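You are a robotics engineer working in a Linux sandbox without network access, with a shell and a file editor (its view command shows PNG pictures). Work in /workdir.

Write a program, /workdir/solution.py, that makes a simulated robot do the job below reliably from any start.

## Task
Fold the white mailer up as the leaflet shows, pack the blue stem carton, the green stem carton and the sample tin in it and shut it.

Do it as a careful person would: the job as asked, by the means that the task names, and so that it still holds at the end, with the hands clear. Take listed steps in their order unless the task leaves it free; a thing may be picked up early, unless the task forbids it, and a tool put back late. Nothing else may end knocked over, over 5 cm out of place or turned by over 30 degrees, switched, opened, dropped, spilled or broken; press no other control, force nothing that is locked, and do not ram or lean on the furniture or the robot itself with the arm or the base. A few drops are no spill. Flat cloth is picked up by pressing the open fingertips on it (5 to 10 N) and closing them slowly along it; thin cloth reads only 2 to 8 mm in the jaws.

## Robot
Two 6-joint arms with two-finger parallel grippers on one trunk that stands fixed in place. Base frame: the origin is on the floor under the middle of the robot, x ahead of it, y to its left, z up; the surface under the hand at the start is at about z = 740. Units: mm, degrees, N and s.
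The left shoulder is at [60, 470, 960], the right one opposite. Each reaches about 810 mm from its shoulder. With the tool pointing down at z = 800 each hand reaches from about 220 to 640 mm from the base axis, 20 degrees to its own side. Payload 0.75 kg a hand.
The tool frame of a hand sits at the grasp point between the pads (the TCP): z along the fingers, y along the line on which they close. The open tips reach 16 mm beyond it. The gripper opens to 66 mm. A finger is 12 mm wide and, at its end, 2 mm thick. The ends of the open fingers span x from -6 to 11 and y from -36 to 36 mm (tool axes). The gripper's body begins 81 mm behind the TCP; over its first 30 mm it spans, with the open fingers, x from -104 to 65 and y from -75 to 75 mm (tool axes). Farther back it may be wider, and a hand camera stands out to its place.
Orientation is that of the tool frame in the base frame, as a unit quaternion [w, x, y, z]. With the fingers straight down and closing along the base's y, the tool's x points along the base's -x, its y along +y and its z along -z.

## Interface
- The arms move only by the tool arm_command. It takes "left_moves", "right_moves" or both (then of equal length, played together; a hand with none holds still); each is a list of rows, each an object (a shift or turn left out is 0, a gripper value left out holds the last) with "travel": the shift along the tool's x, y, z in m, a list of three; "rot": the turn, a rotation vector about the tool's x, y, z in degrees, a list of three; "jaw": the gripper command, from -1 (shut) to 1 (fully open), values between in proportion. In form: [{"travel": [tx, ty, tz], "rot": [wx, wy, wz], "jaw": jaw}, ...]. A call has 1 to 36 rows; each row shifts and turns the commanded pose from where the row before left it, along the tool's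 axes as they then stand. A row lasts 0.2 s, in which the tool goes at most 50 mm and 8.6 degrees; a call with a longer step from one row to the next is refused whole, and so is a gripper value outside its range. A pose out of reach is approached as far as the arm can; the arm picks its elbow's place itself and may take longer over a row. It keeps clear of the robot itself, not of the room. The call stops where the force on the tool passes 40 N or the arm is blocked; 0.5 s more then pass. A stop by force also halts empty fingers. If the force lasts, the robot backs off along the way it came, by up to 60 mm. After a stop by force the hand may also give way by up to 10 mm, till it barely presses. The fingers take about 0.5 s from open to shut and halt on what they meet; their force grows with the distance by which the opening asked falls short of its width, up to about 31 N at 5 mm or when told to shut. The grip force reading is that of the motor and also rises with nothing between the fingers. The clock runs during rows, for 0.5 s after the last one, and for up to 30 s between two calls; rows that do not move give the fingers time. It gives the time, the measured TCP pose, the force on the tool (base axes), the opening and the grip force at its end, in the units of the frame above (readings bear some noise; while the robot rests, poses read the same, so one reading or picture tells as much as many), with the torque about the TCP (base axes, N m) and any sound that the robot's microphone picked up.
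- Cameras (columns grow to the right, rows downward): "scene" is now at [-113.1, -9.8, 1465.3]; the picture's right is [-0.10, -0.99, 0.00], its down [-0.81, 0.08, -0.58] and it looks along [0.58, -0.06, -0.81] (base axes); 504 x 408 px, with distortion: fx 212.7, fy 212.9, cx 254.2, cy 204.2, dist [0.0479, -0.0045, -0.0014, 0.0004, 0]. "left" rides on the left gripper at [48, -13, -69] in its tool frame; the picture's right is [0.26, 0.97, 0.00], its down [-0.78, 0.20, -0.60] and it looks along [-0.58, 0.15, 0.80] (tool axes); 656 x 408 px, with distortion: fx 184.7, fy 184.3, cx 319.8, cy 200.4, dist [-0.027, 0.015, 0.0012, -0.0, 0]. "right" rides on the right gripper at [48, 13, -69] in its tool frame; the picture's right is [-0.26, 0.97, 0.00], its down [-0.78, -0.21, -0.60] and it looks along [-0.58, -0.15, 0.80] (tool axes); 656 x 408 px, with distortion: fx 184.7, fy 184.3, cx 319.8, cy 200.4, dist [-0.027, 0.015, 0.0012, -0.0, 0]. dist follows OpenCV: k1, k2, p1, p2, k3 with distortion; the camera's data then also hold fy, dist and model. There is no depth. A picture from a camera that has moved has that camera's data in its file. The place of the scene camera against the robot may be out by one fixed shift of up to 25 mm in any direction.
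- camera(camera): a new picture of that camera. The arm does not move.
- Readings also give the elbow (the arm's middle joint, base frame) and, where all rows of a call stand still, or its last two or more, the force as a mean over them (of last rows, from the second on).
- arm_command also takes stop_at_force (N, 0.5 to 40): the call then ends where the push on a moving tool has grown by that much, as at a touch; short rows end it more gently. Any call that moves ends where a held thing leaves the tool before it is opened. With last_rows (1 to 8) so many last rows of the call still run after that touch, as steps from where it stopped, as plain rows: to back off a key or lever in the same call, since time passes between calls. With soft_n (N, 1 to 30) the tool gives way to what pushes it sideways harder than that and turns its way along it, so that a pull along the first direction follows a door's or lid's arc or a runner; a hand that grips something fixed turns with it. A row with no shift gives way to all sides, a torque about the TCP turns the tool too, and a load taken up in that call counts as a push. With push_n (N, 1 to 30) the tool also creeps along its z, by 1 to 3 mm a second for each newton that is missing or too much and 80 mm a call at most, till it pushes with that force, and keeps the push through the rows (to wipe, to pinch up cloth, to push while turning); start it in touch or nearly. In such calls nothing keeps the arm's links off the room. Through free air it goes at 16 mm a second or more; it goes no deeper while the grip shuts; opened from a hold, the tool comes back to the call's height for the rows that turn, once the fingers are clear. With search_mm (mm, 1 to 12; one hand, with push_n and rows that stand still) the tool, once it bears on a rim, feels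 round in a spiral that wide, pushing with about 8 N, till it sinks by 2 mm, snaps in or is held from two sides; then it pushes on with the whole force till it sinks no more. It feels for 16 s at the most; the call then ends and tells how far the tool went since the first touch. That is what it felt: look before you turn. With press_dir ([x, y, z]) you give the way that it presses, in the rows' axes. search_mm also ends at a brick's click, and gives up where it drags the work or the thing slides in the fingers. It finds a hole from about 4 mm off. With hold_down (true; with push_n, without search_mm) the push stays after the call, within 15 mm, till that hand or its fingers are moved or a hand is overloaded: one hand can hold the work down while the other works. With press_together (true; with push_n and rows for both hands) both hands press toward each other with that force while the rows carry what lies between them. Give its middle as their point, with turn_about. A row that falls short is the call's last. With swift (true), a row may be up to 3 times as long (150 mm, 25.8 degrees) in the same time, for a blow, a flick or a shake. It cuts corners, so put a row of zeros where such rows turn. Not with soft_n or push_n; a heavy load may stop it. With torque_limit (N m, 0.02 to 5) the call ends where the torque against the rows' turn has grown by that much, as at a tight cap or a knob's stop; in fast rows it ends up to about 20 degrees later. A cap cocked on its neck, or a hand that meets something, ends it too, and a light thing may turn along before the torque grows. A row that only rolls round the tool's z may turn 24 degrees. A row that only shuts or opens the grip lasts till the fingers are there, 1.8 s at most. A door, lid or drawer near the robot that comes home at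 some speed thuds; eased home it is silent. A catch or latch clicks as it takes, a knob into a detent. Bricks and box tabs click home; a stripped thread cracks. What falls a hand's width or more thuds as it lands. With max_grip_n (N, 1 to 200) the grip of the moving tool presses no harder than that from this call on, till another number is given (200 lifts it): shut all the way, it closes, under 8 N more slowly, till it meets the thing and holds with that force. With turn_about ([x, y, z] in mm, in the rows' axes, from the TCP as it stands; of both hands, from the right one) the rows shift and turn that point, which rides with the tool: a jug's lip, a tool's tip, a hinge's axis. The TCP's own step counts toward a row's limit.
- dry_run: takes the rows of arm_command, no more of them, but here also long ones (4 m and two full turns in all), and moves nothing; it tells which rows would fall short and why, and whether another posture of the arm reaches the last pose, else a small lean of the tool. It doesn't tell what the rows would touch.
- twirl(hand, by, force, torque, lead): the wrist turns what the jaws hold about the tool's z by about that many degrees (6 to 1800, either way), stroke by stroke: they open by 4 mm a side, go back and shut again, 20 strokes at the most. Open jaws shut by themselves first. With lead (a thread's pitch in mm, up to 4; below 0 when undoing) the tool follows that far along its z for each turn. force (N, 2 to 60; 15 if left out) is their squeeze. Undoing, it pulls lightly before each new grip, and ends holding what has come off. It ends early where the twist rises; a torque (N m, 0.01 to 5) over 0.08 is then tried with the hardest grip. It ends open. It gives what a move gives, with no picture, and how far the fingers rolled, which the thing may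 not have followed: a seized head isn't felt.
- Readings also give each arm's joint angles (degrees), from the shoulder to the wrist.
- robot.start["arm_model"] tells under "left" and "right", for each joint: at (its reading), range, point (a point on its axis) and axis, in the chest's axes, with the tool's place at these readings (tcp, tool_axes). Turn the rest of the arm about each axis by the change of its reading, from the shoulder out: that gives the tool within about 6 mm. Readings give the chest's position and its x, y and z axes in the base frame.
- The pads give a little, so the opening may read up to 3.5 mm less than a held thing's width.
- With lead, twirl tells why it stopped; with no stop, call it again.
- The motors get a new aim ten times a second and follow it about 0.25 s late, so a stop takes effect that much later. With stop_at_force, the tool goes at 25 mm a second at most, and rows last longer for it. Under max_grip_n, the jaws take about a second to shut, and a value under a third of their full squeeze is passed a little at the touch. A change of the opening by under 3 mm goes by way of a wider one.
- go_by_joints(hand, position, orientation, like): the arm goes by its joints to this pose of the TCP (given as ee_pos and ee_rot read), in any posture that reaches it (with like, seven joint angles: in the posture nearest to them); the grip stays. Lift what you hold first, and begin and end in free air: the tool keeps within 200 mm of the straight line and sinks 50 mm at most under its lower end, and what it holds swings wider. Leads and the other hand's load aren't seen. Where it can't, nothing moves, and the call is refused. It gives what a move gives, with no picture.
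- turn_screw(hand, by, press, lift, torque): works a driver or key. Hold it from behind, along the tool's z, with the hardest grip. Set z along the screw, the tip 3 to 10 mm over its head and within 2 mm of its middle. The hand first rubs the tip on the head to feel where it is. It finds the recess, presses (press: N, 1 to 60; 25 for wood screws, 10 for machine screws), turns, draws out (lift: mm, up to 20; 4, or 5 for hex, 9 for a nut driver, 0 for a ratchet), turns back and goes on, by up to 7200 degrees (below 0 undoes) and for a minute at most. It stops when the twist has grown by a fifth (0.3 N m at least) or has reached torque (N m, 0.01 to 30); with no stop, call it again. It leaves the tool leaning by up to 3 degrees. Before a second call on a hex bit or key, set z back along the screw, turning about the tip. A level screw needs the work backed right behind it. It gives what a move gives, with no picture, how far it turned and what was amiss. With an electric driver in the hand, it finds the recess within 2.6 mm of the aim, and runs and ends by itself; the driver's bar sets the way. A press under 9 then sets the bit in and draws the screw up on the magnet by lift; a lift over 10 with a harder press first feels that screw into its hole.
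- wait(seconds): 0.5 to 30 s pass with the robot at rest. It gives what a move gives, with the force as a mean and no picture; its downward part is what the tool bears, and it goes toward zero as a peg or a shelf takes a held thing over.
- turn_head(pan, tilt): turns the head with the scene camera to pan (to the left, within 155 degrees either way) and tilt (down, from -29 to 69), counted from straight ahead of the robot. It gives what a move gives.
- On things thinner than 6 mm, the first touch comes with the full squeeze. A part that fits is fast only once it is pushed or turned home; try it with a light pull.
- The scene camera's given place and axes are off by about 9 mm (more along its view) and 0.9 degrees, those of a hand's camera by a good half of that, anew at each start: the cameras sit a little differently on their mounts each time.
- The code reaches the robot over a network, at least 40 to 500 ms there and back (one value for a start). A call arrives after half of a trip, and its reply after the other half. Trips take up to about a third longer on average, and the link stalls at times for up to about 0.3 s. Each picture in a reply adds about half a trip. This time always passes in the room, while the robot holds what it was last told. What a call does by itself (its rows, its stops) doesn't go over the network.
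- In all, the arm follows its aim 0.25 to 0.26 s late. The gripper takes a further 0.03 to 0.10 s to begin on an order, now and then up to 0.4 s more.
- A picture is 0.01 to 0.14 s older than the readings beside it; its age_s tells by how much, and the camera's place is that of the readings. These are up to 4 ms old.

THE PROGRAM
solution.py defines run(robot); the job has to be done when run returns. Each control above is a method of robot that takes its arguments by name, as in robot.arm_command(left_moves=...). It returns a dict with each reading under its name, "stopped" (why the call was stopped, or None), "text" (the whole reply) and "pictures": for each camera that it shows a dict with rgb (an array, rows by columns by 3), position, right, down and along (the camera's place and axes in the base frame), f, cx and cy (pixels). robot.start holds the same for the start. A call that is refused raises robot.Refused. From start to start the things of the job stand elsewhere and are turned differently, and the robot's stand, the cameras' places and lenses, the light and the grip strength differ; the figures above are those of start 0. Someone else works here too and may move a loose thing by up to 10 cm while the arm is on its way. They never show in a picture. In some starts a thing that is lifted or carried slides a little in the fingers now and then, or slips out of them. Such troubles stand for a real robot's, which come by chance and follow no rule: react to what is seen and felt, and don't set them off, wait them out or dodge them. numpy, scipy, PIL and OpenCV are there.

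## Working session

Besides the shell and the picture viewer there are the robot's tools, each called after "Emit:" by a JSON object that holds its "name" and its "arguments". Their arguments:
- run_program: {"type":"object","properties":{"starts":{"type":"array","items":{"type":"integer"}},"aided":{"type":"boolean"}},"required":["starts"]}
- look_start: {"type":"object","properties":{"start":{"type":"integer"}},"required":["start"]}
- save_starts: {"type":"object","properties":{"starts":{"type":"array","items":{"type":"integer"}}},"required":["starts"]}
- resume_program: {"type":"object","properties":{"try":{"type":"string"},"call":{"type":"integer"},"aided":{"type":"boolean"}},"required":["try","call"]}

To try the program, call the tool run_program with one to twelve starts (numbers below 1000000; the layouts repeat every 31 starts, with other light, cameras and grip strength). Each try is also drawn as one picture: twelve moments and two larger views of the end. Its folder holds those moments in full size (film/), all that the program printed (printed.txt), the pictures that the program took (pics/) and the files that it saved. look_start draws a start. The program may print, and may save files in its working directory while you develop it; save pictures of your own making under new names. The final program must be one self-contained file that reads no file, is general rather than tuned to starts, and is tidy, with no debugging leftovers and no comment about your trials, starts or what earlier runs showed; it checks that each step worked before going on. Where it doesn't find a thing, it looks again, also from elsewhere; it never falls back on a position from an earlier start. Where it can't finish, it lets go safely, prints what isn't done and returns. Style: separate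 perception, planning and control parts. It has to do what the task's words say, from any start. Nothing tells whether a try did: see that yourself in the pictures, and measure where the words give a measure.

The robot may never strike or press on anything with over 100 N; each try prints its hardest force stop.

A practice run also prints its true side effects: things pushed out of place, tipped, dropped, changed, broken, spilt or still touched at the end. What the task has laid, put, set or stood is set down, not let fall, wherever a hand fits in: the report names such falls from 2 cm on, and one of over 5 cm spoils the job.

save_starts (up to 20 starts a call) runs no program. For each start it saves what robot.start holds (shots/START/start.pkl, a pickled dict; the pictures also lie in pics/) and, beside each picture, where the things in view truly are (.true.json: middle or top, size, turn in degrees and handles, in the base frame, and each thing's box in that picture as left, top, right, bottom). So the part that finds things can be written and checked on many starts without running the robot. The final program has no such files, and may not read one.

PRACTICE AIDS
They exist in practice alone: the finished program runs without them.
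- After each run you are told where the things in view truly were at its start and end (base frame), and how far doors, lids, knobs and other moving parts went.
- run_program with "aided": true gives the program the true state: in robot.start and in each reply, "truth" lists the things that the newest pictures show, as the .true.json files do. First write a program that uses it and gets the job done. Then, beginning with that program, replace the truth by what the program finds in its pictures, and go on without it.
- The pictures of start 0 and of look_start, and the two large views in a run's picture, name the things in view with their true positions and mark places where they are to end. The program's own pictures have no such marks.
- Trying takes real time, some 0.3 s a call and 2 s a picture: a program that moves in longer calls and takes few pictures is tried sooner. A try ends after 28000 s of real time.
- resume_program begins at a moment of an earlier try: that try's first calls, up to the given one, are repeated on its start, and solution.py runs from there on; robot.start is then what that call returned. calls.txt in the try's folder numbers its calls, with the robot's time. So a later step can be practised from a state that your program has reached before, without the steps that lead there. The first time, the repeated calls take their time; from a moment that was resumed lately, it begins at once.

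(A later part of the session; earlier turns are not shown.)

Emit:
{"name": "run_program", "arguments": {"starts": [110,112,51,52,53,54,55,56,57,58], "aided": true}}

```text
start 110: the program ran to its end; ended at 1492 s after 637 calls; force stops 0; side effects: none; picture: runs/068_start110/film.png
truly, at the start (base frame, mm): white mailer middle [413.0, -142.0, 741.0], turned -121.0 degrees; blue stem carton middle [343.0, 133.0, 749.0], turned 14.0 degrees; white mailer inside top [416.0, -145.0, 743.0], turned -121.0 degrees; green stem carton middle [374.0, -413.0, 749.0], turned 31.0 degrees; sample tin middle [512.0, -400.0, 748.0], turned -89.0 degrees; white mailer left front ear middle [397.0, -6.0, 741.0], turned to -0.0 degrees (shut 90.0, open 0.0); white mailer front wall middle [340.0, -98.0, 741.0], turned to 0.0 degrees (shut 90.0, open 0.0); white mailer left outer wall middle [475.0, -40.0, 741.0], turned to -0.0 degrees (shut 90.0, open 0.0); white mailer left wall top middle [493.0, -10.0, 741.0], turned to 0.0 degrees (shut 90.0, open 0.0); white mailer left inner wall middle [511.0, 19.0, 741.0], turned to 0.0 degrees (shut 90.0, open 0.0); white mailer right inner wall middle [315.0, -304.0, 741.0], turned to 0.0 degrees (shut 90.0, open 0.0); white mailer right front ear middle [285.0, -192.0, 741.0], turned to -0.0 degrees (shut 90.0, open 0.0); white mailer right back ear middle [429.0, -279.0, 741.0], turned to 0.0 degrees (shut 90.0, open 0.0); white mailer right wall top middle [333.0, -275.0, 741.0], turned to 0.0 degrees (shut 90.0, open 0.0); white mailer left back ear middle [541.0, -93.0, 741.0], turned to 0.0 degrees (shut 90.0, open 0.0); white mailer right lid wing middle [507.0, -316.0, 741.0], turned to 0.0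 degrees (shut 90.0, open 0.0)
truly, at the end (base frame, mm): white mailer inside top [388.0, -12.0, 743.0], turned -90.0 degrees; white mailer right wall top middle [384.0, -97.0, 805.0], turned to 85.8 degrees (shut 90.0, open 0.0); white mailer right outer wall middle [384.0, -101.0, 773.0], turned to 89.6 degrees (shut 90.0, open 0.0); white mailer right inner wall middle [384.0, -93.0, 774.0], turned to 93.5 degrees (shut 90.0, open 0.0); white mailer right lid wing middle [385.0, -89.0, 779.0], turned to 89.1 degrees (shut 90.0, open 0.0); white mailer left wall top middle [385.0, 73.0, 804.0], turned to 95.0 degrees (shut 90.0, open 0.0); white mailer left outer wall middle [385.0, 76.0, 773.0], turned to 89.6 degrees (shut 90.0, open 0.0); white mailer left inner wall middle [385.0, 70.0, 773.0], turned to 84.6 degrees (shut 90.0, open 0.0); white mailer left lid wing middle [386.0, 65.0, 779.0], turned to 88.7 degrees (shut 90.0, open 0.0); white mailer lid middle [385.0, -12.0, 802.0], turned to 91.2 degrees (shut 90.0, open 0.0); white mailer front wall middle [329.0, -12.0, 773.0], turned to 88.4 degrees (shut 90.0, open 0.0); white mailer tuck flap middle [333.0, -12.0, 772.0], turned to 88.4 degrees (shut 90.0, open 0.0)
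truly, parts that move: white mailer left front ear turns from 90 (shut) to 0 (open) degrees: -0 at the start, -38.8 to 169.3 on the way, 89.5 at the end; white mailer front wall turns from 90 (shut) to 0 (open) degrees: 0 at the start, 0 to 151.5 on the way, 88.4 at the end; white mailer left outer wall turns from 90 (shut) to 0 (open) degrees: -0 at the start, -0.1 to 90.4 on the way, 89.6 at the end; white mailer left wall top turns from 90 (shut) to 0 (open) degrees: 0 at the start, -0.2 to 99 on the way, 95 at the end; white mailer left inner wall turns from 90 (shut) to 0 (open) degrees: 0 at the start, 0 to 108.1 on the way, 84.6 at the end; white mailer right inner wall turns from 90 (shut) to 0 (open) degrees: 0 at the start, 0 to 108.9 on the way, 93.5 at the end; white mailer right front ear turns from 90 (shut) to 0 (open) degrees: -0 at the start, -38.7 to 152 on the way, 89.5 at the end; white mailer right back ear turns from 90 (shut) to 0 (open) degrees: 0 at the start, -65.2 to 146.2 on the way, 89.5 at the end

start 112: the program ran to its end; ended at 946 s after 392 calls; force stops 4, the hardest at 40 N; side effects: none; picture: runs/068_start112/film.png
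truly, at the start (base frame, mm): white mailer middle [374.0, -140.0, 741.0], turned -104.0 degrees; blue stem carton middle [320.0, 121.0, 749.0], turned 17.0 degrees; white mailer inside top [378.0, -141.0, 743.0], turned -104.0 degrees; green stem carton middle [331.0, -420.0, 749.0], turned 33.0 degrees; sample tin middle [448.0, -425.0, 748.0], turned -60.0 degrees; white mailer left front ear middle [320.0, -13.0, 741.0], turned to -0.0 degrees (shut 90.0, open 0.0); white mailer left outer wall middle [404.0, -23.0, 741.0], turned to -0.0 degrees (shut 90.0, open 0.0); white mailer front wall middle [292.0, -118.0, 741.0], turned to 0.0 degrees (shut 90.0, open 0.0); white mailer left wall top middle [413.0, 10.0, 741.0], turned to 0.0 degrees (shut 90.0, open 0.0); white mailer left inner wall middle [421.0, 44.0, 741.0], turned to 0.0 degrees (shut 90.0, open 0.0); white mailer right inner wall middle [327.0, -323.0, 741.0], turned to 0.0 degrees (shut 90.0, open 0.0); white mailer right wall top middle [336.0, -289.0, 741.0], turned to 0.0 degrees (shut 90.0, open 0.0); white mailer right back ear middle [428.0, -266.0, 741.0], turned to 0.0 degrees (shut 90.0, open 0.0); white mailer right outer wall middle [344.0, -256.0, 741.0], turned to -0.0 degrees (shut 90.0, open 0.0); white mailer right lid wing middle [513.0, -279.0, 741.0], turned to 0.0 degrees (shut 90.0, open 0.0); white mailer left back ear middle [483.0, -55.0, 741.0], turned to 0.0 degrees (shut 90.0, open 0.0)
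truly, at the end (base frame, mm): white mailer middle [392.0, -2.0, 741.0], turned -88.0 degrees; blue stem carton middle [563.0, 173.0, 749.0], turned 1.0 degrees; white mailer inside top [396.0, -2.0, 743.0], turned -88.0 degrees; green stem carton middle [331.0, -420.0, 749.0], turned 33.0 degrees; sample tin middle [448.0, -425.0, 748.0], turned -60.0 degrees; white mailer left lid wing middle [443.0, 100.0, 857.0], turned to 0.0 degrees (shut 90.0, open 0.0); white mailer right lid wing middle [447.0, -100.0, 857.0], turned to 6.6 degrees (shut 90.0, open 0.0); white mailer left inner wall middle [386.0, 187.0, 744.0], turned to 1.2 degrees (shut 90.0, open 0.0); white mailer right inner wall middle [396.0, -108.0, 817.0], turned to 72.0 degrees (shut 90.0, open 0.0); white mailer left wall top middle [387.0, 153.0, 742.0], turned to 1.2 degrees (shut 90.0, open 0.0); white mailer right wall top middle [397.0, -131.0, 794.0], turned to 17.8 degrees (shut 90.0, open 0.0); white mailer left front ear middle [326.0, 103.0, 772.0], turned to -20.0 degrees (shut 90.0, open 0.0); white mailer left back ear middle [454.0, 106.0, 772.0], turned to -29.5 degrees (shut 90.0, open 0.0); white mailer left outer wall middle [388.0, 118.0, 742.0], turned to 0.3 degrees (shut 90.0, open 0.0); white mailer right outer wall middle [396.0, -110.0, 766.0], turned to 51.4 degrees (shut 90.0, open 0.0); white mailer tuck flap middle [446.0, 0.0, 937.0], turned to 0.7 degrees (shut 90.0, open 0.0)
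truly, parts that move: white mailer left front ear turns from 90 (shut) to 0 (open) degrees: -0 at the start, -43.3 to -0 on the way, -20 at the end; white mailer left outer wall turns from 90 (shut) to 0 (open) degrees: -0 at the start, -0.1 to 10.8 on the way, 0.3 at the end; white mailer front wall turns from 90 (shut) to 0 (open) degrees: 0 at the start, 0 to 152.5 on the way, 90.1 at the end; white mailer left wall top turns from 90 (shut) to 0 (open) degrees: 0 at the start, -0.3 to 2.4 on the way, 1.2 at the end; white mailer left inner wall turns from 90 (shut) to 0 (open) degrees: 0 at the start, -0.1 to 1.2 on the way, 1.2 at the end; white mailer right inner wall turns from 90 (shut) to 0 (open) degrees: 0 at the start, -0.5 to 122.9 on the way, 72 at the end; white mailer right wall top turns from 90 (shut) to 0 (open) degrees: 0 at the start, -7 to 81.3 on the way, 17.8 at the end; white mailer right back ear turns from 90 (shut) to 0 (open) degrees: 0 at the start, -61.7 to 149.1 on the way, 86.8 at the end

start 51: the program ran to its end; ended at 879 s after 431 calls; force stops 1, the hardest at 40 N; side effects: stem mailer is still touched; picture: runs/068_start51/film.png
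truly, at the start (base frame, mm): white mailer middle [356.0, -157.0, 741.0], turned -98.0 degrees; blue stem carton middle [471.0, 147.0, 749.0], turned -23.0 degrees; white mailer inside top [360.0, -158.0, 743.0], turned -98.0 degrees; green stem carton middle [339.0, -438.0, 749.0], turned 26.0 degrees; sample tin middle [472.0, -399.0, 748.0], turned -89.0 degrees; white mailer left front ear middle [288.0, -37.0, 741.0], turned to -0.0 degrees (shut 90.0, open 0.0); white mailer left outer wall middle [373.0, -38.0, 741.0], turned to -0.0 degrees (shut 90.0, open 0.0); white mailer left wall top middle [378.0, -4.0, 741.0], turned to 0.0 degrees (shut 90.0, open 0.0); white mailer front wall middle [272.0, -145.0, 741.0], turned to 0.0 degrees (shut 90.0, open 0.0); white mailer left inner wall middle [383.0, 30.0, 741.0], turned to 0.0 degrees (shut 90.0, open 0.0); white mailer left back ear middle [455.0, -62.0, 741.0], turned to 0.0 degrees (shut 90.0, open 0.0); white mailer back wall middle [441.0, -169.0, 741.0], turned to -0.0 degrees (shut 90.0, open 0.0); white mailer right inner wall middle [329.0, -344.0, 741.0], turned to 0.0 degrees (shut 90.0, open 0.0); white mailer right front ear middle [257.0, -253.0, 741.0], turned to -0.0 degrees (shut 90.0, open 0.0); white mailer right wall top middle [334.0, -310.0, 741.0], turned to 0.0 degrees (shut 90.0, open 0.0); white mailer right outer wall middle [339.0, -276.0, 741.0], turned to -0.0 degrees (shut 90.0, open 0.0)
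truly, at the end (base frame, mm): white mailer middle [389.0, -10.0, 741.0], turned -86.0 degrees; blue stem carton middle [555.0, 178.0, 749.0], turned 1.0 degrees; white mailer inside top [393.0, -9.0, 743.0], turned -86.0 degrees; green stem carton middle [339.0, -438.0, 749.0], turned 26.0 degrees; sample tin middle [472.0, -399.0, 748.0], turned -89.0 degrees; white mailer right wall top middle [394.0, -95.0, 805.0], turned to 82.5 degrees (shut 90.0, open 0.0); white mailer left front ear middle [320.0, 93.0, 772.0], turned to -21.4 degrees (shut 90.0, open 0.0); white mailer left outer wall middle [381.0, 110.0, 742.0], turned to 0.8 degrees (shut 90.0, open 0.0); white mailer front wall middle [335.0, -13.0, 773.0], turned to 90.7 degrees (shut 90.0, open 0.0); white mailer right lid wing middle [453.0, -106.0, 857.0], turned to -1.1 degrees (shut 90.0, open 0.0); white mailer right inner wall middle [394.0, -91.0, 774.0], turned to 96.8 degrees (shut 90.0, open 0.0); white mailer right outer wall middle [394.0, -98.0, 773.0], turned to 89.6 degrees (shut 90.0, open 0.0); white mailer right front ear middle [364.0, -96.0, 771.0], turned to 89.5 degrees (shut 90.0, open 0.0); white mailer left back ear middle [448.0, 101.0, 771.0], turned to -27.9 degrees (shut 90.0, open 0.0); white mailer left wall top middle [379.0, 145.0, 742.0], turned to 0.0 degrees (shut 90.0, open 0.0); white mailer back wall middle [444.0, -6.0, 773.0], turned to 88.0 degrees (shut 90.0, open 0.0)
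truly, parts that move: white mailer left front ear turns from 90 (shut) to 0 (open) degrees: -0 at the start, -46.6 to 0.3 on the way, -21.4 at the end; white mailer left outer wall turns from 90 (shut) to 0 (open) degrees: -0 at the start, -0.1 to 1.4 on the way, 0.8 at the end; white mailer left wall top turns from 90 (shut) to 0 (open) degrees: 0 at the start, -0.1 to 1 on the way, 0 at the end; white mailer front wall turns from 90 (shut) to 0 (open) degrees: 0 at the start, 0 to 153.5 on the way, 90.7 at the end; white mailer left inner wall turns from 90 (shut) to 0 (open) degrees: 0 at the start, 0 to 0.1 on the way, 0 at the end; white mailer left back ear turns from 90 (shut) to 0 (open) degrees: 0 at the start, -60.5 to 0 on the way, -27.9 at the end; white mailer back wall turns from 90 (shut) to 0 (open) degrees: -0 at the start, -0 to 157.5 on the way, 88 at the end; white mailer right inner wall turns from 90 (shut) to 0 (open) degrees: 0 at the start, -0.2 to 109.2 on the way, 96.8 at the end

start 52: the program ran to its end; ended at 1367 s after 609 calls; force stops 1, the hardest at 40 N; side effects: none; picture: runs/068_start52/film.png
truly, at the start (base frame, mm): white mailer middle [364.0, -101.0, 741.0], turned -72.0 degrees; blue stem carton middle [482.0, 159.0, 749.0], turned -25.0 degrees; white mailer inside top [368.0, -100.0, 743.0], turned -72.0 degrees; green stem carton middle [484.0, -442.0, 749.0], turned 30.0 degrees; sample tin middle [383.0, -393.0, 748.0], turned -77.0 degrees; white mailer right inner wall middle [422.0, -281.0, 741.0], turned to 0.0 degrees (shut 90.0, open 0.0); white mailer right wall top middle [412.0, -248.0, 741.0], turned to 0.0 degrees (shut 90.0, open 0.0); white mailer right outer wall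 middle [401.0, -215.0, 741.0], turned to -0.0 degrees (shut 90.0, open 0.0); white mailer right front ear middle [317.0, -230.0, 741.0], turned to -0.0 degrees (shut 90.0, open 0.0); white mailer left wall top middle [316.0, 46.0, 741.0], turned to 0.0 degrees (shut 90.0, open 0.0); white mailer left outer wall middle [327.0, 13.0, 741.0], turned to -0.0 degrees (shut 90.0, open 0.0); white mailer left inner wall middle [306.0, 79.0, 741.0], turned to 0.0 degrees (shut 90.0, open 0.0); white mailer left front ear middle [250.0, -23.0, 741.0], turned to -0.0 degrees (shut 90.0, open 0.0); white mailer right back ear middle [477.0, -178.0, 741.0], turned to 0.0 degrees (shut 90.0, open 0.0); white mailer left back ear middle [411.0, 28.0, 741.0], turned to 0.0 degrees (shut 90.0, open 0.0); white mailer front wall middle [283.0, -127.0, 741.0], turned to 0.0 degrees (shut 90.0, open 0.0)
truly, at the end (base frame, mm): white mailer middle [388.0, -8.0, 742.0], turned -87.0 degrees; white mailer inside top [392.0, -8.0, 743.0], turned -87.0 degrees; white mailer right wall top middle [393.0, -93.0, 805.0], turned to 82.7 degrees (shut 90.0, open 0.0); white mailer left wall top middle [383.0, 77.0, 804.0], turned to 95.0 degrees (shut 90.0, open 0.0); white mailer right outer wall middle [393.0, -96.0, 773.0], turned to 89.6 degrees (shut 90.0, open 0.0); white mailer right inner wall middle [393.0, -89.0, 774.0], turned to 96.6 degrees (shut 90.0, open 0.0); white mailer right lid wing middle [394.0, -85.0, 779.0], turned to 89.1 degrees (shut 90.0, open 0.0); white mailer left outer wall middle [383.0, 80.0, 773.0], turned to 89.6 degrees (shut 90.0, open 0.0); white mailer left inner wall middle [383.0, 73.0, 773.0], turned to 84.4 degrees (shut 90.0, open 0.0); white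 mailer left lid wing middle [385.0, 69.0, 779.0], turned to 88.9 degrees (shut 90.0, open 0.0); white mailer lid middle [389.0, -8.0, 802.0], turned to 91.7 degrees (shut 90.0, open 0.0); white mailer front wall middle [334.0, -11.0, 773.0], turned to 89.5 degrees (shut 90.0, open 0.0); white mailer tuck flap middle [337.0, -11.0, 772.0], turned to 87.9 degrees (shut 90.0, open 0.0)
truly, parts that move: white mailer right inner wall turns from 90 (shut) to 0 (open) degrees: 0 at the start, -0.3 to 108.6 on the way, 96.6 at the end; white mailer right wall top turns from 90 (shut) to 0 (open) degrees: 0 at the start, 0 to 99.2 on the way, 82.7 at the end; white mailer right outer wall turns from 90 (shut) to 0 (open) degrees: -0 at the start, -0.2 to 90.4 on the way, 89.6 at the end; white mailer right front ear turns from 90 (shut) to 0 (open) degrees: -0 at the start, -43.7 to 153.6 on the way, 89.5 at the end; white mailer left wall top turns from 90 (shut) to 0 (open) degrees: 0 at the start, -0.2 to 99.1 on the way, 95 at the end; white mailer left outer wall turns from 90 (shut) to 0 (open) degrees: -0 at the start, -0.1 to 90.4 on the way, 89.6 at the end; white mailer left inner wall turns from 90 (shut) to 0 (open) degrees: 0 at the start, 0 to 109 on the way, 84.4 at the end; white mailer left front ear turns from 90 (shut) to 0 (open) degrees: -0 at the start, -43.8 to 172 on the way, 89.5 at the end

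start 53: the program ran to its end; ended at 1776 s after 675 calls; force stops 2, the hardest at 40 N; side effects: none; picture: runs/068_start53/film.png
truly, at the start (base frame, mm): white mailer middle [355.0, -104.0, 741.0], turned -72.0 degrees; blue stem carton middle [442.0, 130.0, 749.0], turned -15.0 degrees; white mailer inside top [359.0, -102.0, 743.0], turned -72.0 degrees; green stem carton middle [345.0, -400.0, 749.0], turned -12.0 degrees; sample tin middle [504.0, -236.0, 748.0], turned -71.0 degrees; white mailer right inner wall middle [413.0, -283.0, 741.0], turned to 0.0 degrees (shut 90.0, open 0.0); white mailer right wall top middle [403.0, -251.0, 741.0], turned to 0.0 degrees (shut 90.0, open 0.0); white mailer right outer wall middle [392.0, -218.0, 741.0], turned to -0.0 degrees (shut 90.0, open 0.0); white mailer right front ear middle [308.0, -233.0, 741.0], turned to -0.0 degrees (shut 90.0, open 0.0); white mailer right back ear middle [468.0, -181.0, 741.0], turned to 0.0 degrees (shut 90.0, open 0.0); white mailer left outer wall middle [318.0, 11.0, 741.0], turned to -0.0 degrees (shut 90.0, open 0.0); white mailer left front ear middle [241.0, -26.0, 741.0], turned to -0.0 degrees (shut 90.0, open 0.0); white mailer left wall top middle [307.0, 44.0, 741.0], turned to 0.0 degrees (shut 90.0, open 0.0); white mailer left inner wall middle [296.0, 76.0, 741.0], turned to 0.0 degrees (shut 90.0, open 0.0); white mailer left back ear middle [401.0, 26.0, 741.0], turned to 0.0 degrees (shut 90.0, open 0.0); white mailer front wall middle [274.0, -130.0, 741.0], turned to 0.0 degrees (shut 90.0, open 0.0)
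truly, at the end (base frame, mm): white mailer middle [389.0, -6.0, 742.0], turned -91.0 degrees; white mailer inside top [393.0, -6.0, 743.0], turned -91.0 degrees; white mailer right wall top middle [387.0, -92.0, 805.0], turned to 81.9 degrees (shut 90.0, open 0.0); white mailer right outer wall middle [387.0, -95.0, 773.0], turned to 89.6 degrees (shut 90.0, open 0.0); white mailer right inner wall middle [388.0, -88.0, 774.0], turned to 97.4 degrees (shut 90.0, open 0.0); white mailer right lid wing middle [389.0, -84.0, 779.0], turned to 89.1 degrees (shut 90.0, open 0.0); white mailer left wall top middle [391.0, 79.0, 804.0], turned to 94.9 degrees (shut 90.0, open 0.0); white mailer left outer wall middle [391.0, 82.0, 773.0], turned to 89.6 degrees (shut 90.0, open 0.0); white mailer left lid wing middle [392.0, 71.0, 779.0], turned to 88.1 degrees (shut 90.0, open 0.0); white mailer lid middle [389.0, -6.0, 802.0], turned to 91.2 degrees (shut 90.0, open 0.0); white mailer front wall middle [335.0, -5.0, 773.0], turned to 89.1 degrees (shut 90.0, open 0.0); white mailer tuck flap middle [338.0, -5.0, 772.0], turned to 88.4 degrees (shut 90.0, open 0.0)
truly, parts that move: white mailer right inner wall turns from 90 (shut) to 0 (open) degrees: 0 at the start, 0 to 109.6 on the way, 97.4 at the end; white mailer right wall top turns from 90 (shut) to 0 (open) degrees: 0 at the start, -0.1 to 99.2 on the way, 81.9 at the end; white mailer right outer wall turns from 90 (shut) to 0 (open) degrees: -0 at the start, -0 to 90.4 on the way, 89.6 at the end; white mailer right front ear turns from 90 (shut) to 0 (open) degrees: -0 at the start, -45.6 to 159.2 on the way, 89.5 at the end; white mailer right back ear turns from 90 (shut) to 0 (open) degrees: 0 at the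 start, -62.7 to 146.3 on the way, 89.5 at the end; white mailer left outer wall turns from 90 (shut) to 0 (open) degrees: -0 at the start, -0.1 to 90.4 on the way, 89.6 at the end; white mailer left front ear turns from 90 (shut) to 0 (open) degrees: -0 at the start, -45.6 to 166.4 on the way, 89.5 at the end; white mailer left wall top turns from 90 (shut) to 0 (open) degrees: 0 at the start, -0.3 to 98.9 on the way, 94.9 at the end

start 54: the program ran to its end; ended at 1358 s after 602 calls; force stops 0; side effects: none; picture: runs/068_start54/film.png
truly, at the start (base frame, mm): white mailer middle [352.0, -86.0, 741.0], turned -74.0 degrees; blue stem carton middle [415.0, 159.0, 749.0], turned 18.0 degrees; white mailer inside top [356.0, -85.0, 743.0], turned -74.0 degrees; green stem carton middle [301.0, -369.0, 749.0], turned 19.0 degrees; sample tin middle [448.0, -428.0, 748.0], turned -70.0 degrees; white mailer right inner wall middle [403.0, -268.0, 741.0], turned to 0.0 degrees (shut 90.0, open 0.0); white mailer right wall top middle [394.0, -235.0, 741.0], turned to 0.0 degrees (shut 90.0, open 0.0); white mailer right front ear middle [300.0, -214.0, 741.0], turned to -0.0 degrees (shut 90.0, open 0.0); white mailer right outer wall middle [384.0, -202.0, 741.0], turned to -0.0 degrees (shut 90.0, open 0.0); white mailer left outer wall middle [319.0, 29.0, 741.0], turned to -0.0 degrees (shut 90.0, open 0.0); white mailer left front ear middle [241.0, -5.0, 741.0], turned to -0.0 degrees (shut 90.0, open 0.0); white mailer left wall top middle [310.0, 63.0, 741.0], turned to 0.0 degrees (shut 90.0, open 0.0); white mailer right back ear middle [462.0, -168.0, 741.0], turned to 0.0 degrees (shut 90.0, open 0.0); white mailer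 left inner wall middle [301.0, 96.0, 741.0], turned to 0.0 degrees (shut 90.0, open 0.0); white mailer front wall middle [270.0, -110.0, 741.0], turned to 0.0 degrees (shut 90.0, open 0.0); white mailer left back ear middle [403.0, 41.0, 741.0], turned to 0.0 degrees (shut 90.0, open 0.0)
truly, at the end (base frame, mm): white mailer middle [376.0, -8.0, 741.0], turned -88.0 degrees; white mailer inside top [380.0, -8.0, 743.0], turned -88.0 degrees; white mailer right wall top middle [378.0, -93.0, 805.0], turned to 81.9 degrees (shut 90.0, open 0.0); white mailer left wall top middle [373.0, 77.0, 804.0], turned to 92.7 degrees (shut 90.0, open 0.0); white mailer right outer wall middle [378.0, -97.0, 773.0], turned to 89.6 degrees (shut 90.0, open 0.0); white mailer right inner wall middle [378.0, -90.0, 774.0], turned to 97.4 degrees (shut 90.0, open 0.0); white mailer right lid wing middle [380.0, -86.0, 779.0], turned to 89.1 degrees (shut 90.0, open 0.0); white mailer left outer wall middle [373.0, 80.0, 773.0], turned to 89.6 degrees (shut 90.0, open 0.0); white mailer left inner wall middle [373.0, 74.0, 773.0], turned to 87.7 degrees (shut 90.0, open 0.0); white mailer left lid wing middle [376.0, 70.0, 779.0], turned to 87.9 degrees (shut 90.0, open 0.0); white mailer lid middle [377.0, -8.0, 802.0], turned to 92.5 degrees (shut 90.0, open 0.0)
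truly, parts that move: white mailer right inner wall turns from 90 (shut) to 0 (open) degrees: 0 at the start, -0.3 to 109.7 on the way, 97.4 at the end; white mailer right wall top turns from 90 (shut) to 0 (open) degrees: 0 at the start, 0 to 98.8 on the way, 81.9 at the end; white mailer right front ear turns from 90 (shut) to 0 (open) degrees: -0 at the start, -48.3 to 151.9 on the way, 89.5 at the end; white mailer right outer wall turns from 90 (shut) to 0 (open) degrees: -0 at the start, -1.3 to 90.4 on the way, 89.6 at the end; white mailer left outer wall turns from 90 (shut) to 0 (open) degrees: -0 at the start, -5.7 to 90.4 on the way, 89.6 at the end; white mailer left front ear turns from 90 (shut) to 0 (open) degrees: -0 at the start, -48.3 to 168.7 on the way, 89.5 at the end; white mailer left wall top turns from 90 (shut) to 0 (open) degrees: 0 at the start, -0.5 to 99.2 on the way, 92.7 at the end; white mailer right back ear turns from 90 (shut) to 0 (open) degrees: 0 at the start, -66.3 to 148.4 on the way, 89.5 at the end

start 55: the program ran to its end; ended at 1493 s after 643 calls; force stops 0; side effects: none; picture: runs/068_start55/film.png
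truly, at the start (base frame, mm): white mailer middle [332.0, -147.0, 741.0], turned -85.0 degrees; blue stem carton middle [428.0, 167.0, 749.0], turned 5.0 degrees; white mailer inside top [336.0, -146.0, 743.0], turned -85.0 degrees; green stem carton middle [422.0, -421.0, 749.0], turned 3.0 degrees; sample tin middle [587.0, -321.0, 748.0], turned -111.0 degrees; white mailer left inner wall middle [315.0, 42.0, 741.0], turned to 0.0 degrees (shut 90.0, open 0.0); white mailer left wall top middle [318.0, 8.0, 741.0], turned to 0.0 degrees (shut 90.0, open 0.0); white mailer left outer wall middle [322.0, -27.0, 741.0], turned to -0.0 degrees (shut 90.0, open 0.0); white mailer left front ear middle [239.0, -46.0, 741.0], turned to -0.0 degrees (shut 90.0, open 0.0); white mailer left back ear middle [406.0, -31.0, 741.0], turned to 0.0 degrees (shut 90.0, open 0.0); white mailer right inner wall middle [349.0, -335.0, 741.0], turned to 0.0 degrees (shut 90.0, open 0.0); white mailer front wall middle [247.0, -154.0, 741.0], turned to 0.0 degrees (shut 90.0, open 0.0); white mailer right wall top middle [346.0, -301.0, 741.0], turned to 0.0 degrees (shut 90.0, open 0.0); white mailer back wall middle [418.0, -139.0, 741.0], turned to -0.0 degrees (shut 90.0, open 0.0); white mailer left lid wing middle [492.0, -32.0, 741.0], turned to 0.0 degrees (shut 90.0, open 0.0); white mailer right back ear middle [426.0, -247.0, 741.0], turned to 0.0 degrees (shut 90.0, open 0.0)
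truly, at the end (base frame, mm): white mailer middle [381.0, -6.0, 741.0], turned -89.0 degrees; white mailer inside top [385.0, -6.0, 743.0], turned -89.0 degrees; white mailer right wall top middle [382.0, -91.0, 805.0], turned to 81.1 degrees (shut 90.0, open 0.0); white mailer left wall top middle [380.0, 79.0, 804.0], turned to 94.8 degrees (shut 90.0, open 0.0); white mailer right outer wall middle [382.0, -95.0, 773.0], turned to 89.6 degrees (shut 90.0, open 0.0); white mailer right inner wall middle [382.0, -88.0, 775.0], turned to 98.2 degrees (shut 90.0, open 0.0); white mailer right lid wing middle [383.0, -83.0, 779.0], turned to 91.3 degrees (shut 90.0, open 0.0); white mailer left outer wall middle [380.0, 82.0, 773.0], turned to 89.6 degrees (shut 90.0, open 0.0); white mailer left lid wing middle [382.0, 70.0, 779.0], turned to 90.8 degrees (shut 90.0, open 0.0); white mailer lid middle [382.0, -6.0, 802.0], turned to 91.4 degrees (shut 90.0, open 0.0)
truly, parts that move: white mailer left inner wall turns from 90 (shut) to 0 (open) degrees: 0 at the start, -0.1 to 109.5 on the way, 84.9 at the end; white mailer left wall top turns from 90 (shut) to 0 (open) degrees: 0 at the start, -0.2 to 98.8 on the way, 94.8 at the end; white mailer left outer wall turns from 90 (shut) to 0 (open) degrees: -0 at the start, -0.1 to 90.4 on the way, 89.6 at the end; white mailer left front ear turns from 90 (shut) to 0 (open) degrees: -0 at the start, -43.2 to 165.5 on the way, 89.5 at the end; white mailer left back ear turns from 90 (shut) to 0 (open) degrees: 0 at the start, -70.8 to 158 on the way, 89.5 at the end; white mailer right inner wall turns from 90 (shut) to 0 (open) degrees: 0 at the start, -0.3 to 109.3 on the way, 98.2 at the end; white mailer front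 wall turns from 90 (shut) to 0 (open) degrees: 0 at the start, 0 to 152.7 on the way, 88.1 at the end; white mailer right wall top turns from 90 (shut) to 0 (open) degrees: 0 at the start, -0.1 to 99.3 on the way, 81.1 at the end

start 56: the program ran to its end; ended at 1097 s after 462 calls; force stops 1, the hardest at 40 N; side effects: stem mailer right roll is still touched; picture: runs/068_start56/film.png
truly, at the start (base frame, mm): white mailer middle [342.0, -164.0, 741.0], turned -62.0 degrees; blue stem carton middle [423.0, 106.0, 749.0], turned 28.0 degrees; white mailer inside top [345.0, -162.0, 743.0], turned -62.0 degrees; green stem carton middle [316.0, -405.0, 749.0], turned 17.0 degrees; sample tin middle [541.0, -327.0, 748.0], turned -107.0 degrees; white mailer left wall top middle [270.0, -27.0, 741.0], turned to 0.0 degrees (shut 90.0, open 0.0); white mailer left inner wall middle [254.0, 3.0, 741.0], turned to 0.0 degrees (shut 90.0, open 0.0); white mailer left outer wall middle [286.0, -58.0, 741.0], turned to -0.0 degrees (shut 90.0, open 0.0); white mailer left back ear middle [366.0, -29.0, 741.0], turned to 0.0 degrees (shut 90.0, open 0.0); white mailer left front ear middle [217.0, -107.0, 741.0], turned to -0.0 degrees (shut 90.0, open 0.0); white mailer left lid wing middle [445.0, 3.0, 741.0], turned to 0.0 degrees (shut 90.0, open 0.0); white mailer back wall middle [418.0, -124.0, 741.0], turned to -0.0 degrees (shut 90.0, open 0.0); white mailer front wall middle [266.0, -204.0, 741.0], turned to 0.0 degrees (shut 90.0, open 0.0); white mailer lid middle [492.0, -85.0, 741.0], turned to -0.0 degrees (shut 90.0, open 0.0); white mailer right front ear middle [318.0, -299.0, 741.0], turned to -0.0 degrees (shut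 90.0, open 0.0); white mailer right inner wall middle [430.0, -332.0, 741.0], turned to 0.0 degrees (shut 90.0, open 0.0)
truly, at the end (base frame, mm): white mailer middle [395.0, -16.0, 741.0], turned -96.0 degrees; blue stem carton middle [563.0, 168.0, 749.0], turned 0.0 degrees; white mailer inside top [399.0, -17.0, 743.0], turned -96.0 degrees; green stem carton middle [316.0, -405.0, 749.0], turned 17.0 degrees; sample tin middle [541.0, -327.0, 748.0], turned -107.0 degrees; white mailer right wall top middle [386.0, -100.0, 805.0], turned to 81.6 degrees (shut 90.0, open 0.0); white mailer right outer wall middle [386.0, -104.0, 773.0], turned to 90.4 degrees (shut 90.0, open 0.0); white mailer right inner wall middle [387.0, -97.0, 774.0], turned to 97.7 degrees (shut 90.0, open 0.0); white mailer right front ear middle [357.0, -98.0, 771.0], turned to 90.0 degrees (shut 90.0, open 0.0); white mailer right back ear middle [418.0, -104.0, 773.0], turned to 90.0 degrees (shut 90.0, open 0.0); white mailer right lid wing middle [445.0, -122.0, 857.0], turned to -0.3 degrees (shut 90.0, open 0.0); white mailer left lid wing middle [464.0, 77.0, 857.0], turned to 0.6 degrees (shut 90.0, open 0.0); white mailer front wall middle [341.0, -11.0, 773.0], turned to 90.9 degrees (shut 90.0, open 0.0); white mailer lid middle [455.0, -22.0, 857.0], turned to 0.3 degrees (shut 90.0, open 0.0); white mailer back wall middle [450.0, -22.0, 773.0], turned to 86.8 degrees (shut 90.0, open 0.0); white mailer left back ear middle [435.0, 68.0, 773.0], turned to 82.5 degrees (shut 90.0, open 0.0)
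truly, parts that move: white mailer left wall top turns from 90 (shut) to 0 (open) degrees: 0 at the start, -0.6 to 1.1 on the way, 0.1 at the end; white mailer left inner wall turns from 90 (shut) to 0 (open) degrees: 0 at the start, -0.6 to 1.3 on the way, 0.2 at the end; white mailer left outer wall turns from 90 (shut) to 0 (open) degrees: -0 at the start, -0.1 to 1.3 on the way, 0.5 at the end; white mailer left back ear turns from 90 (shut) to 0 (open) degrees: 0 at the start, -71 to 143.7 on the way, 82.5 at the end; white mailer left front ear turns from 90 (shut) to 0 (open) degrees: -0 at the start, -46.3 to 166.1 on the way, 96.6 at the end; white mailer left lid wing turns from 90 (shut) to 0 (open) degrees: 0 at the start, 0 to 4.4 on the way, 0.6 at the end; white mailer back wall turns from 90 (shut) to 0 (open) degrees: -0 at the start, -0 to 160.5 on the way, 86.8 at the end; white mailer front wall turns from 90 (shut) to 0 (open) degrees: 0 at the start, 0 to 153.4 on the way, 90.9 at the end

start 57: the program ran to its end; ended at 534 s after 275 calls; force stops 0; side effects: stem mailer is still touched; picture: runs/068_start57/film.png
truly, at the start (base frame, mm): white mailer middle [409.0, -123.0, 741.0], turned -114.0 degrees; blue stem carton middle [401.0, 156.0, 749.0], turned 1.0 degrees; white mailer inside top [413.0, -124.0, 743.0], turned -114.0 degrees; green stem carton middle [354.0, -388.0, 749.0], turned -6.0 degrees; sample tin middle [459.0, -354.0, 748.0], turned -70.0 degrees; white mailer right inner wall middle [332.0, -295.0, 741.0], turned to 0.0 degrees (shut 90.0, open 0.0); white mailer right wall top middle [346.0, -264.0, 741.0], turned to 0.0 degrees (shut 90.0, open 0.0); white mailer right outer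 wall middle [360.0, -232.0, 741.0], turned to -0.0 degrees (shut 90.0, open 0.0); white mailer right back ear middle [442.0, -256.0, 741.0], turned to 0.0 degrees (shut 90.0, open 0.0); white mailer right front ear middle [288.0, -188.0, 741.0], turned to -0.0 degrees (shut 90.0, open 0.0); white mailer right lid wing middle [523.0, -283.0, 741.0], turned to 0.0 degrees (shut 90.0, open 0.0); white mailer left front ear middle [376.0, 11.0, 741.0], turned to -0.0 degrees (shut 90.0, open 0.0); white mailer front wall middle [331.0, -88.0, 741.0], turned to 0.0 degrees (shut 90.0, open 0.0); white mailer back wall middle [487.0, -158.0, 741.0], turned to -0.0 degrees (shut 90.0, open 0.0); white mailer left outer wall middle [458.0, -13.0, 741.0], turned to -0.0 degrees (shut 90.0, open 0.0); white mailer left wall top middle [472.0, 19.0, 741.0], turned to 0.0 degrees (shut 90.0, open 0.0)
truly, at the end (base frame, mm): white mailer middle [372.0, 20.0, 741.0], turned -87.0 degrees; blue stem carton middle [554.0, 179.0, 749.0], turned 2.0 degrees; white mailer inside top [376.0, 20.0, 743.0], turned -87.0 degrees; green stem carton middle [354.0, -388.0, 749.0], turned -6.0 degrees; sample tin middle [459.0, -354.0, 748.0], turned -70.0 degrees; white mailer front wall middle [287.0, 14.0, 742.0], turned to 0.1 degrees (shut 90.0, open 0.0); white mailer right back ear middle [462.0, -84.0, 742.0], turned to 1.4 degrees (shut 90.0, open 0.0); white mailer back wall middle [457.0, 25.0, 742.0], turned to 0.0 degrees (shut 90.0, open 0.0); white mailer right outer wall middle [379.0, -100.0, 742.0], turned to 0.0 degrees (shut 90.0, open 0.0); white mailer right wall top middle [381.0, -135.0, 742.0], turned to -0.0 degrees (shut 90.0, open 0.0); white mailer right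 front ear middle [294.0, -94.0, 742.0], turned to 0.0 degrees (shut 90.0, open 0.0); white mailer right lid wing middle [547.0, -70.0, 742.0], turned to 0.1 degrees (shut 90.0, open 0.0); white mailer left outer wall middle [364.0, 139.0, 741.0], turned to 0.0 degrees (shut 90.0, open 0.0); white mailer right inner wall middle [383.0, -169.0, 742.0], turned to 0.1 degrees (shut 90.0, open 0.0); white mailer left front ear middle [281.0, 123.0, 742.0], turned to 0.0 degrees (shut 90.0, open 0.0); white mailer left back ear middle [449.0, 133.0, 742.0], turned to 0.0 degrees (shut 90.0, open 0.0)
truly, parts that move: white mailer right inner wall turns from 90 (shut) to 0 (open) degrees: 0 at the start, -0.5 to 0.3 on the way, 0.1 at the end; white mailer right wall top turns from 90 (shut) to 0 (open) degrees: 0 at the start, -0.3 to 0.6 on the way, -0 at the end; white mailer right outer wall turns from 90 (shut) to 0 (open) degrees: -0 at the start, -0.1 to 0.1 on the way, 0 at the end; white mailer right back ear turns from 90 (shut) to 0 (open) degrees: 0 at the start, 0 to 1.4 on the way, 1.4 at the end; white mailer right front ear turns from 90 (shut) to 0 (open) degrees: -0 at the start, -0 to -0 on the way, 0 at the end; white mailer right lid wing turns from 90 (shut) to 0 (open) degrees: 0 at the start, 0 to 0.1 on the way, 0.1 at the end; white mailer left front ear turns from 90 (shut) to 0 (open) degrees: -0 at the start, -0 to -0 on the way, 0 at the end; white mailer front wall turns from 90 (shut) to 0 (open) degrees: 0 at the start, 0 to 0.1 on the way, 0.1 at the end

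start 58: the program ran to its end; ended at 1472 s after 598 calls; force stops 0; side effects: none; picture: runs/068_start58/film.png
truly, at the start (base frame, mm): white mailer middle [418.0, -148.0, 741.0], turned -112.0 degrees; blue stem carton middle [479.0, 125.0, 749.0], turned -13.0 degrees; white mailer inside top [422.0, -150.0, 743.0], turned -112.0 degrees; green stem carton middle [441.0, -437.0, 749.0], turned -19.0 degrees; sample tin middle [460.0, -345.0, 748.0], turned -77.0 degrees; white mailer left front ear middle [382.0, -16.0, 741.0], turned to -0.0 degrees (shut 90.0, open 0.0); white mailer left outer wall middle [464.0, -37.0, 741.0], turned to -0.0 degrees (shut 90.0, open 0.0); white mailer front wall middle [340.0, -116.0, 741.0], turned to 0.0 degrees (shut 90.0, open 0.0); white mailer left wall top middle [477.0, -5.0, 741.0], turned to 0.0 degrees (shut 90.0, open 0.0); white mailer left inner wall middle [490.0, 27.0, 741.0], turned to 0.0 degrees (shut 90.0, open 0.0); white mailer right inner wall middle [347.0, -323.0, 741.0], turned to 0.0 degrees (shut 90.0, open 0.0); white mailer right wall top middle [360.0, -292.0, 741.0], turned to 0.0 degrees (shut 90.0, open 0.0); white mailer right outer wall middle [373.0, -259.0, 741.0], turned to -0.0 degrees (shut 90.0, open 0.0); white mailer left back ear middle [537.0, -79.0, 741.0], turned to 0.0 degrees (shut 90.0, open 0.0); white mailer right back ear middle [455.0, -281.0, 741.0], turned to 0.0 degrees (shut 90.0, open 0.0); white mailer right front ear middle [299.0, -217.0, 741.0], turned to -0.0 degrees (shut 90.0, open 0.0)
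truly, at the end (base frame, mm): white mailer middle [400.0, -15.0, 741.0], turned -91.0 degrees; white mailer inside top [404.0, -16.0, 743.0], turned -91.0 degrees; white mailer right wall top middle [399.0, -101.0, 805.0], turned to 81.1 degrees (shut 90.0, open 0.0); white mailer right outer wall middle [399.0, -104.0, 773.0], turned to 89.6 degrees (shut 90.0, open 0.0); white mailer right inner wall middle [399.0, -97.0, 775.0], turned to 98.1 degrees (shut 90.0, open 0.0); white mailer left wall top middle [401.0, 70.0, 804.0], turned to 94.9 degrees (shut 90.0, open 0.0); white mailer right lid wing middle [400.0, -91.0, 779.0], turned to 93.9 degrees (shut 90.0, open 0.0); white mailer left outer wall middle [402.0, 73.0, 773.0], turned to 89.6 degrees (shut 90.0, open 0.0); white mailer left lid wing middle [402.0, 62.0, 779.0], turned to 88.3 degrees (shut 90.0, open 0.0); white mailer lid middle [401.0, -15.0, 802.0], turned to 91.1 degrees (shut 90.0, open 0.0); white mailer front wall middle [346.0, -15.0, 773.0], turned to 89.1 degrees (shut 90.0, open 0.0); white mailer tuck flap middle [349.0, -15.0, 772.0], turned to 88.5 degrees (shut 90.0, open 0.0)
truly, parts that move: white mailer left front ear turns from 90 (shut) to 0 (open) degrees: -0 at the start, -48.2 to 166.8 on the way, 89.5 at the end; white mailer left outer wall turns from 90 (shut) to 0 (open) degrees: -0 at the start, -0.2 to 90.4 on the way, 89.6 at the end; white mailer front wall turns from 90 (shut) to 0 (open) degrees: 0 at the start, 0 to 154 on the way, 89.1 at the end; white mailer left wall top turns from 90 (shut) to 0 (open) degrees: 0 at the start, -0.1 to 99 on the way, 94.9 at the end; white mailer left inner wall turns from 90 (shut) to 0 (open) degrees: 0 at the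 start, 0 to 109 on the way, 85.1 at the end; white mailer right inner wall turns from 90 (shut) to 0 (open) degrees: 0 at the start, -0.2 to 108.9 on the way, 98.1 at the end; white mailer right wall top turns from 90 (shut) to 0 (open) degrees: 0 at the start, 0 to 99.3 on the way, 81.1 at the end; white mailer right outer wall turns from 90 (shut) to 0 (open) degrees: -0 at the start, -0.1 to 90.4 on the way, 89.6 at the end
```

```bash
cd /workdir; ./s 068 | sed -E 's/[0-9]+ (put blue aside|lay blank straight)\|//g; s/ from behind lid//; s/ up\|/|/g'
```

```text
== 068_start110
93 raise back|122 raise front|175 stand back|200 stand front|216 R back|234 R front|244 lock R side|287 L back|316 L front|  RECENTRE 316 {x 391.2, y -7.6, yaw -85.7}|355 lock L side|STOP 374 (L hand) held|387 fetch blue|  !! 400 L joint step [ 2.  2.  3. 21.  5. 22.] pitch 14|STOP 400 (L hand) held|405 fetch blue from behind lid|410 bend lid back|431 pack blue|455 push blue to back|464 pack green|487 pack tin|511 crease tuck|540 L wing in|553 R wing in|582 lower lid|604 tuck in|616 press lid home|637 ALL DONE|
== 068_start112
87 raise back|STOP 98 (L hand) 40N|STOP 101 (L hand) 40N|123 raise front|166 stand back|191 stand front|207 R back|225 R front|235 lock R side|  RECENTRE 235 {x 395.1, y -4.1, yaw -84.6}|319 lock R side|STOP 339 (R hand) 40N|TROUBLE: a hand met more force than it may|  at ['do:63', 'close_side:272', 'lock_side:300', 'withdraw:126', 'move:209', 'follow:206', 'play:183', 'send:135']|360 lock R side|STOP 372 (R hand) 40N|TROUBLE: a hand met more force than it may|  at ['do:63', 'close_side:271', 'roll_side:288', 'move:209', 'follow:206', 'play:183', 'send:135']|392 lock R side|392 EXC StepFailed('3 attempts were not enough') ['dv.py:77', '70_job.py:69']|
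== 068_start51
92 raise back|STOP 133 (L hand) 40N|141 raise back|182 raise back|  RECENTRE 182 {x 389.7, y -9.8, yaw -83.8}|226 raise front|270 stand back|295 stand front|312 R back|330 R front|340 lock R side|385 lock R side|408 lock R side|431 lock R side|431 EXC StepFailed('3 attempts were not enough') ['dv.py:77', '70_job.py:69']|
== 068_start52
84 raise back|STOP 95 (L hand) 40N|116 raise front|158 stand back|180 stand front|196 R back|214 R front|224 lock R side|267 L back|292 L front|  RECENTRE 292 {x 389.2, y -9.7, yaw -85.6}|326 lock L side|362 fetch blue|  !! 373 L joint step [ 2.  2.  3. 22.  5. 23.] pitch 13|381 bend lid back|391 pack blue|417 push blue to back|426 pack green|454 pack tin|478 crease tuck|507 L wing in|520 R wing in|551 lower lid|575 tuck in|STOP 580 (R hand) held|588 press lid home|609 ALL DONE|
== 068_start53
104 raise back|STOP 115 (L hand) 40N|145 raise front|189 stand back|212 stand front|228 R back|246 R front|256 lock R side|301 L back|  RECENTRE 301 {x 391.1, y -11.3, yaw -84.4}|337 L front|347 lock L side|392 fetch blue|  !! 405 L joint step [ 2.  2.  3. 21.  5. 22.] pitch 18|STOP 411 (L hand) 40N|TROUBLE: a hand met more force than it may|  at ['do:63', 'fetch:319', 'carry:312', 'set_down:319', 'release:286', 'grip:246', 'send:135']|427 fetch blue from behind lid|430 bend lid back|453 pack blue|481 push blue to back|489 push blue to back|501 pack green|524 pack tin|549 crease tuck|577 L wing in|590 R wing in|  !! route short R 5 4|618 lower lid|645 tuck in|654 press lid home|675 ALL DONE|
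== 068_start54
96 raise back|127 raise front|161 stand back|183 stand front|199 R back|217 R front|227 lock R side|272 L back|  RECENTRE 272 {x 389.9, y -2.2, yaw -85.3}|314 L front|324 lock L side|355 fetch blue|  !! 367 L joint step [ 2.  1.  3. 21.  5. 22.] pitch 13|375 bend lid back|385 pack blue|413 push blue to back|422 pack green|446 pack tin|473 crease tuck|501 L wing in|514 R wing in|545 lower lid|569 tuck in|581 press lid home|602 ALL DONE|
== 068_start55
96 raise back|125 raise front|168 stand back|193 stand front|209 R back|227 R front|237 lock R side|283 L back|  RECENTRE 283 {x 389.1, y -14.2, yaw -85.3}|320 L front|330 lock L side|362 fetch blue|  !! 374 L joint step [ 2.  2.  3. 24.  5. 24.] pitch 13|384 bend lid back|394 pack blue|422 push blue to back|434 pack green|461 pack tin|487 crease tuck|516 L wing in|529 L wing in|545 R wing in|580 lower lid|608 tuck in|STOP 614 (R hand) held|622 press lid home|643 ALL DONE|
== 068_start56
99 raise back|STOP 110 (L hand) 40N|130 raise front|174 stand back|198 stand front|215 R back|233 R front|243 lock R side|292 L back|  RECENTRE 292 {x 391.8, y -11.2, yaw -84.1}|324 L front|334 lock L side|382 lock L side|422 lock L side|462 lock L side|462 EXC StepFailed('3 attempts were not enough') ['dv.py:77', '70_job.py:69']|
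== 068_start57
94 raise back|140 raise back|  RECENTRE 140 {x 384.0, y 5.8, yaw -84.0}|214 raise back|  RECENTRE 214 {x 378.6, y 16.2, yaw -88.0}|275 raise back|275 EXC StepFailed('3 attempts were not enough') ['dv.py:77', '70_job.py:69']|
== 068_start58
88 raise back|120 raise front|154 stand back|178 stand front|194 R back|212 R front|222 lock R side|266 L back|292 L front|302 lock L side|332 fetch blue|  !! 345 L joint step [ 2.  2.  3. 22.  5. 23.] pitch 12|355 bend lid back|364 pack blue|389 push blue to back|401 pack green|430 pack tin|455 crease tuck|483 L wing in|496 R wing in|526 R wing in|538 lower lid|563 tuck in|STOP 569 (R hand) held|577 press lid home|598 ALL DONE|
02:10:42
```

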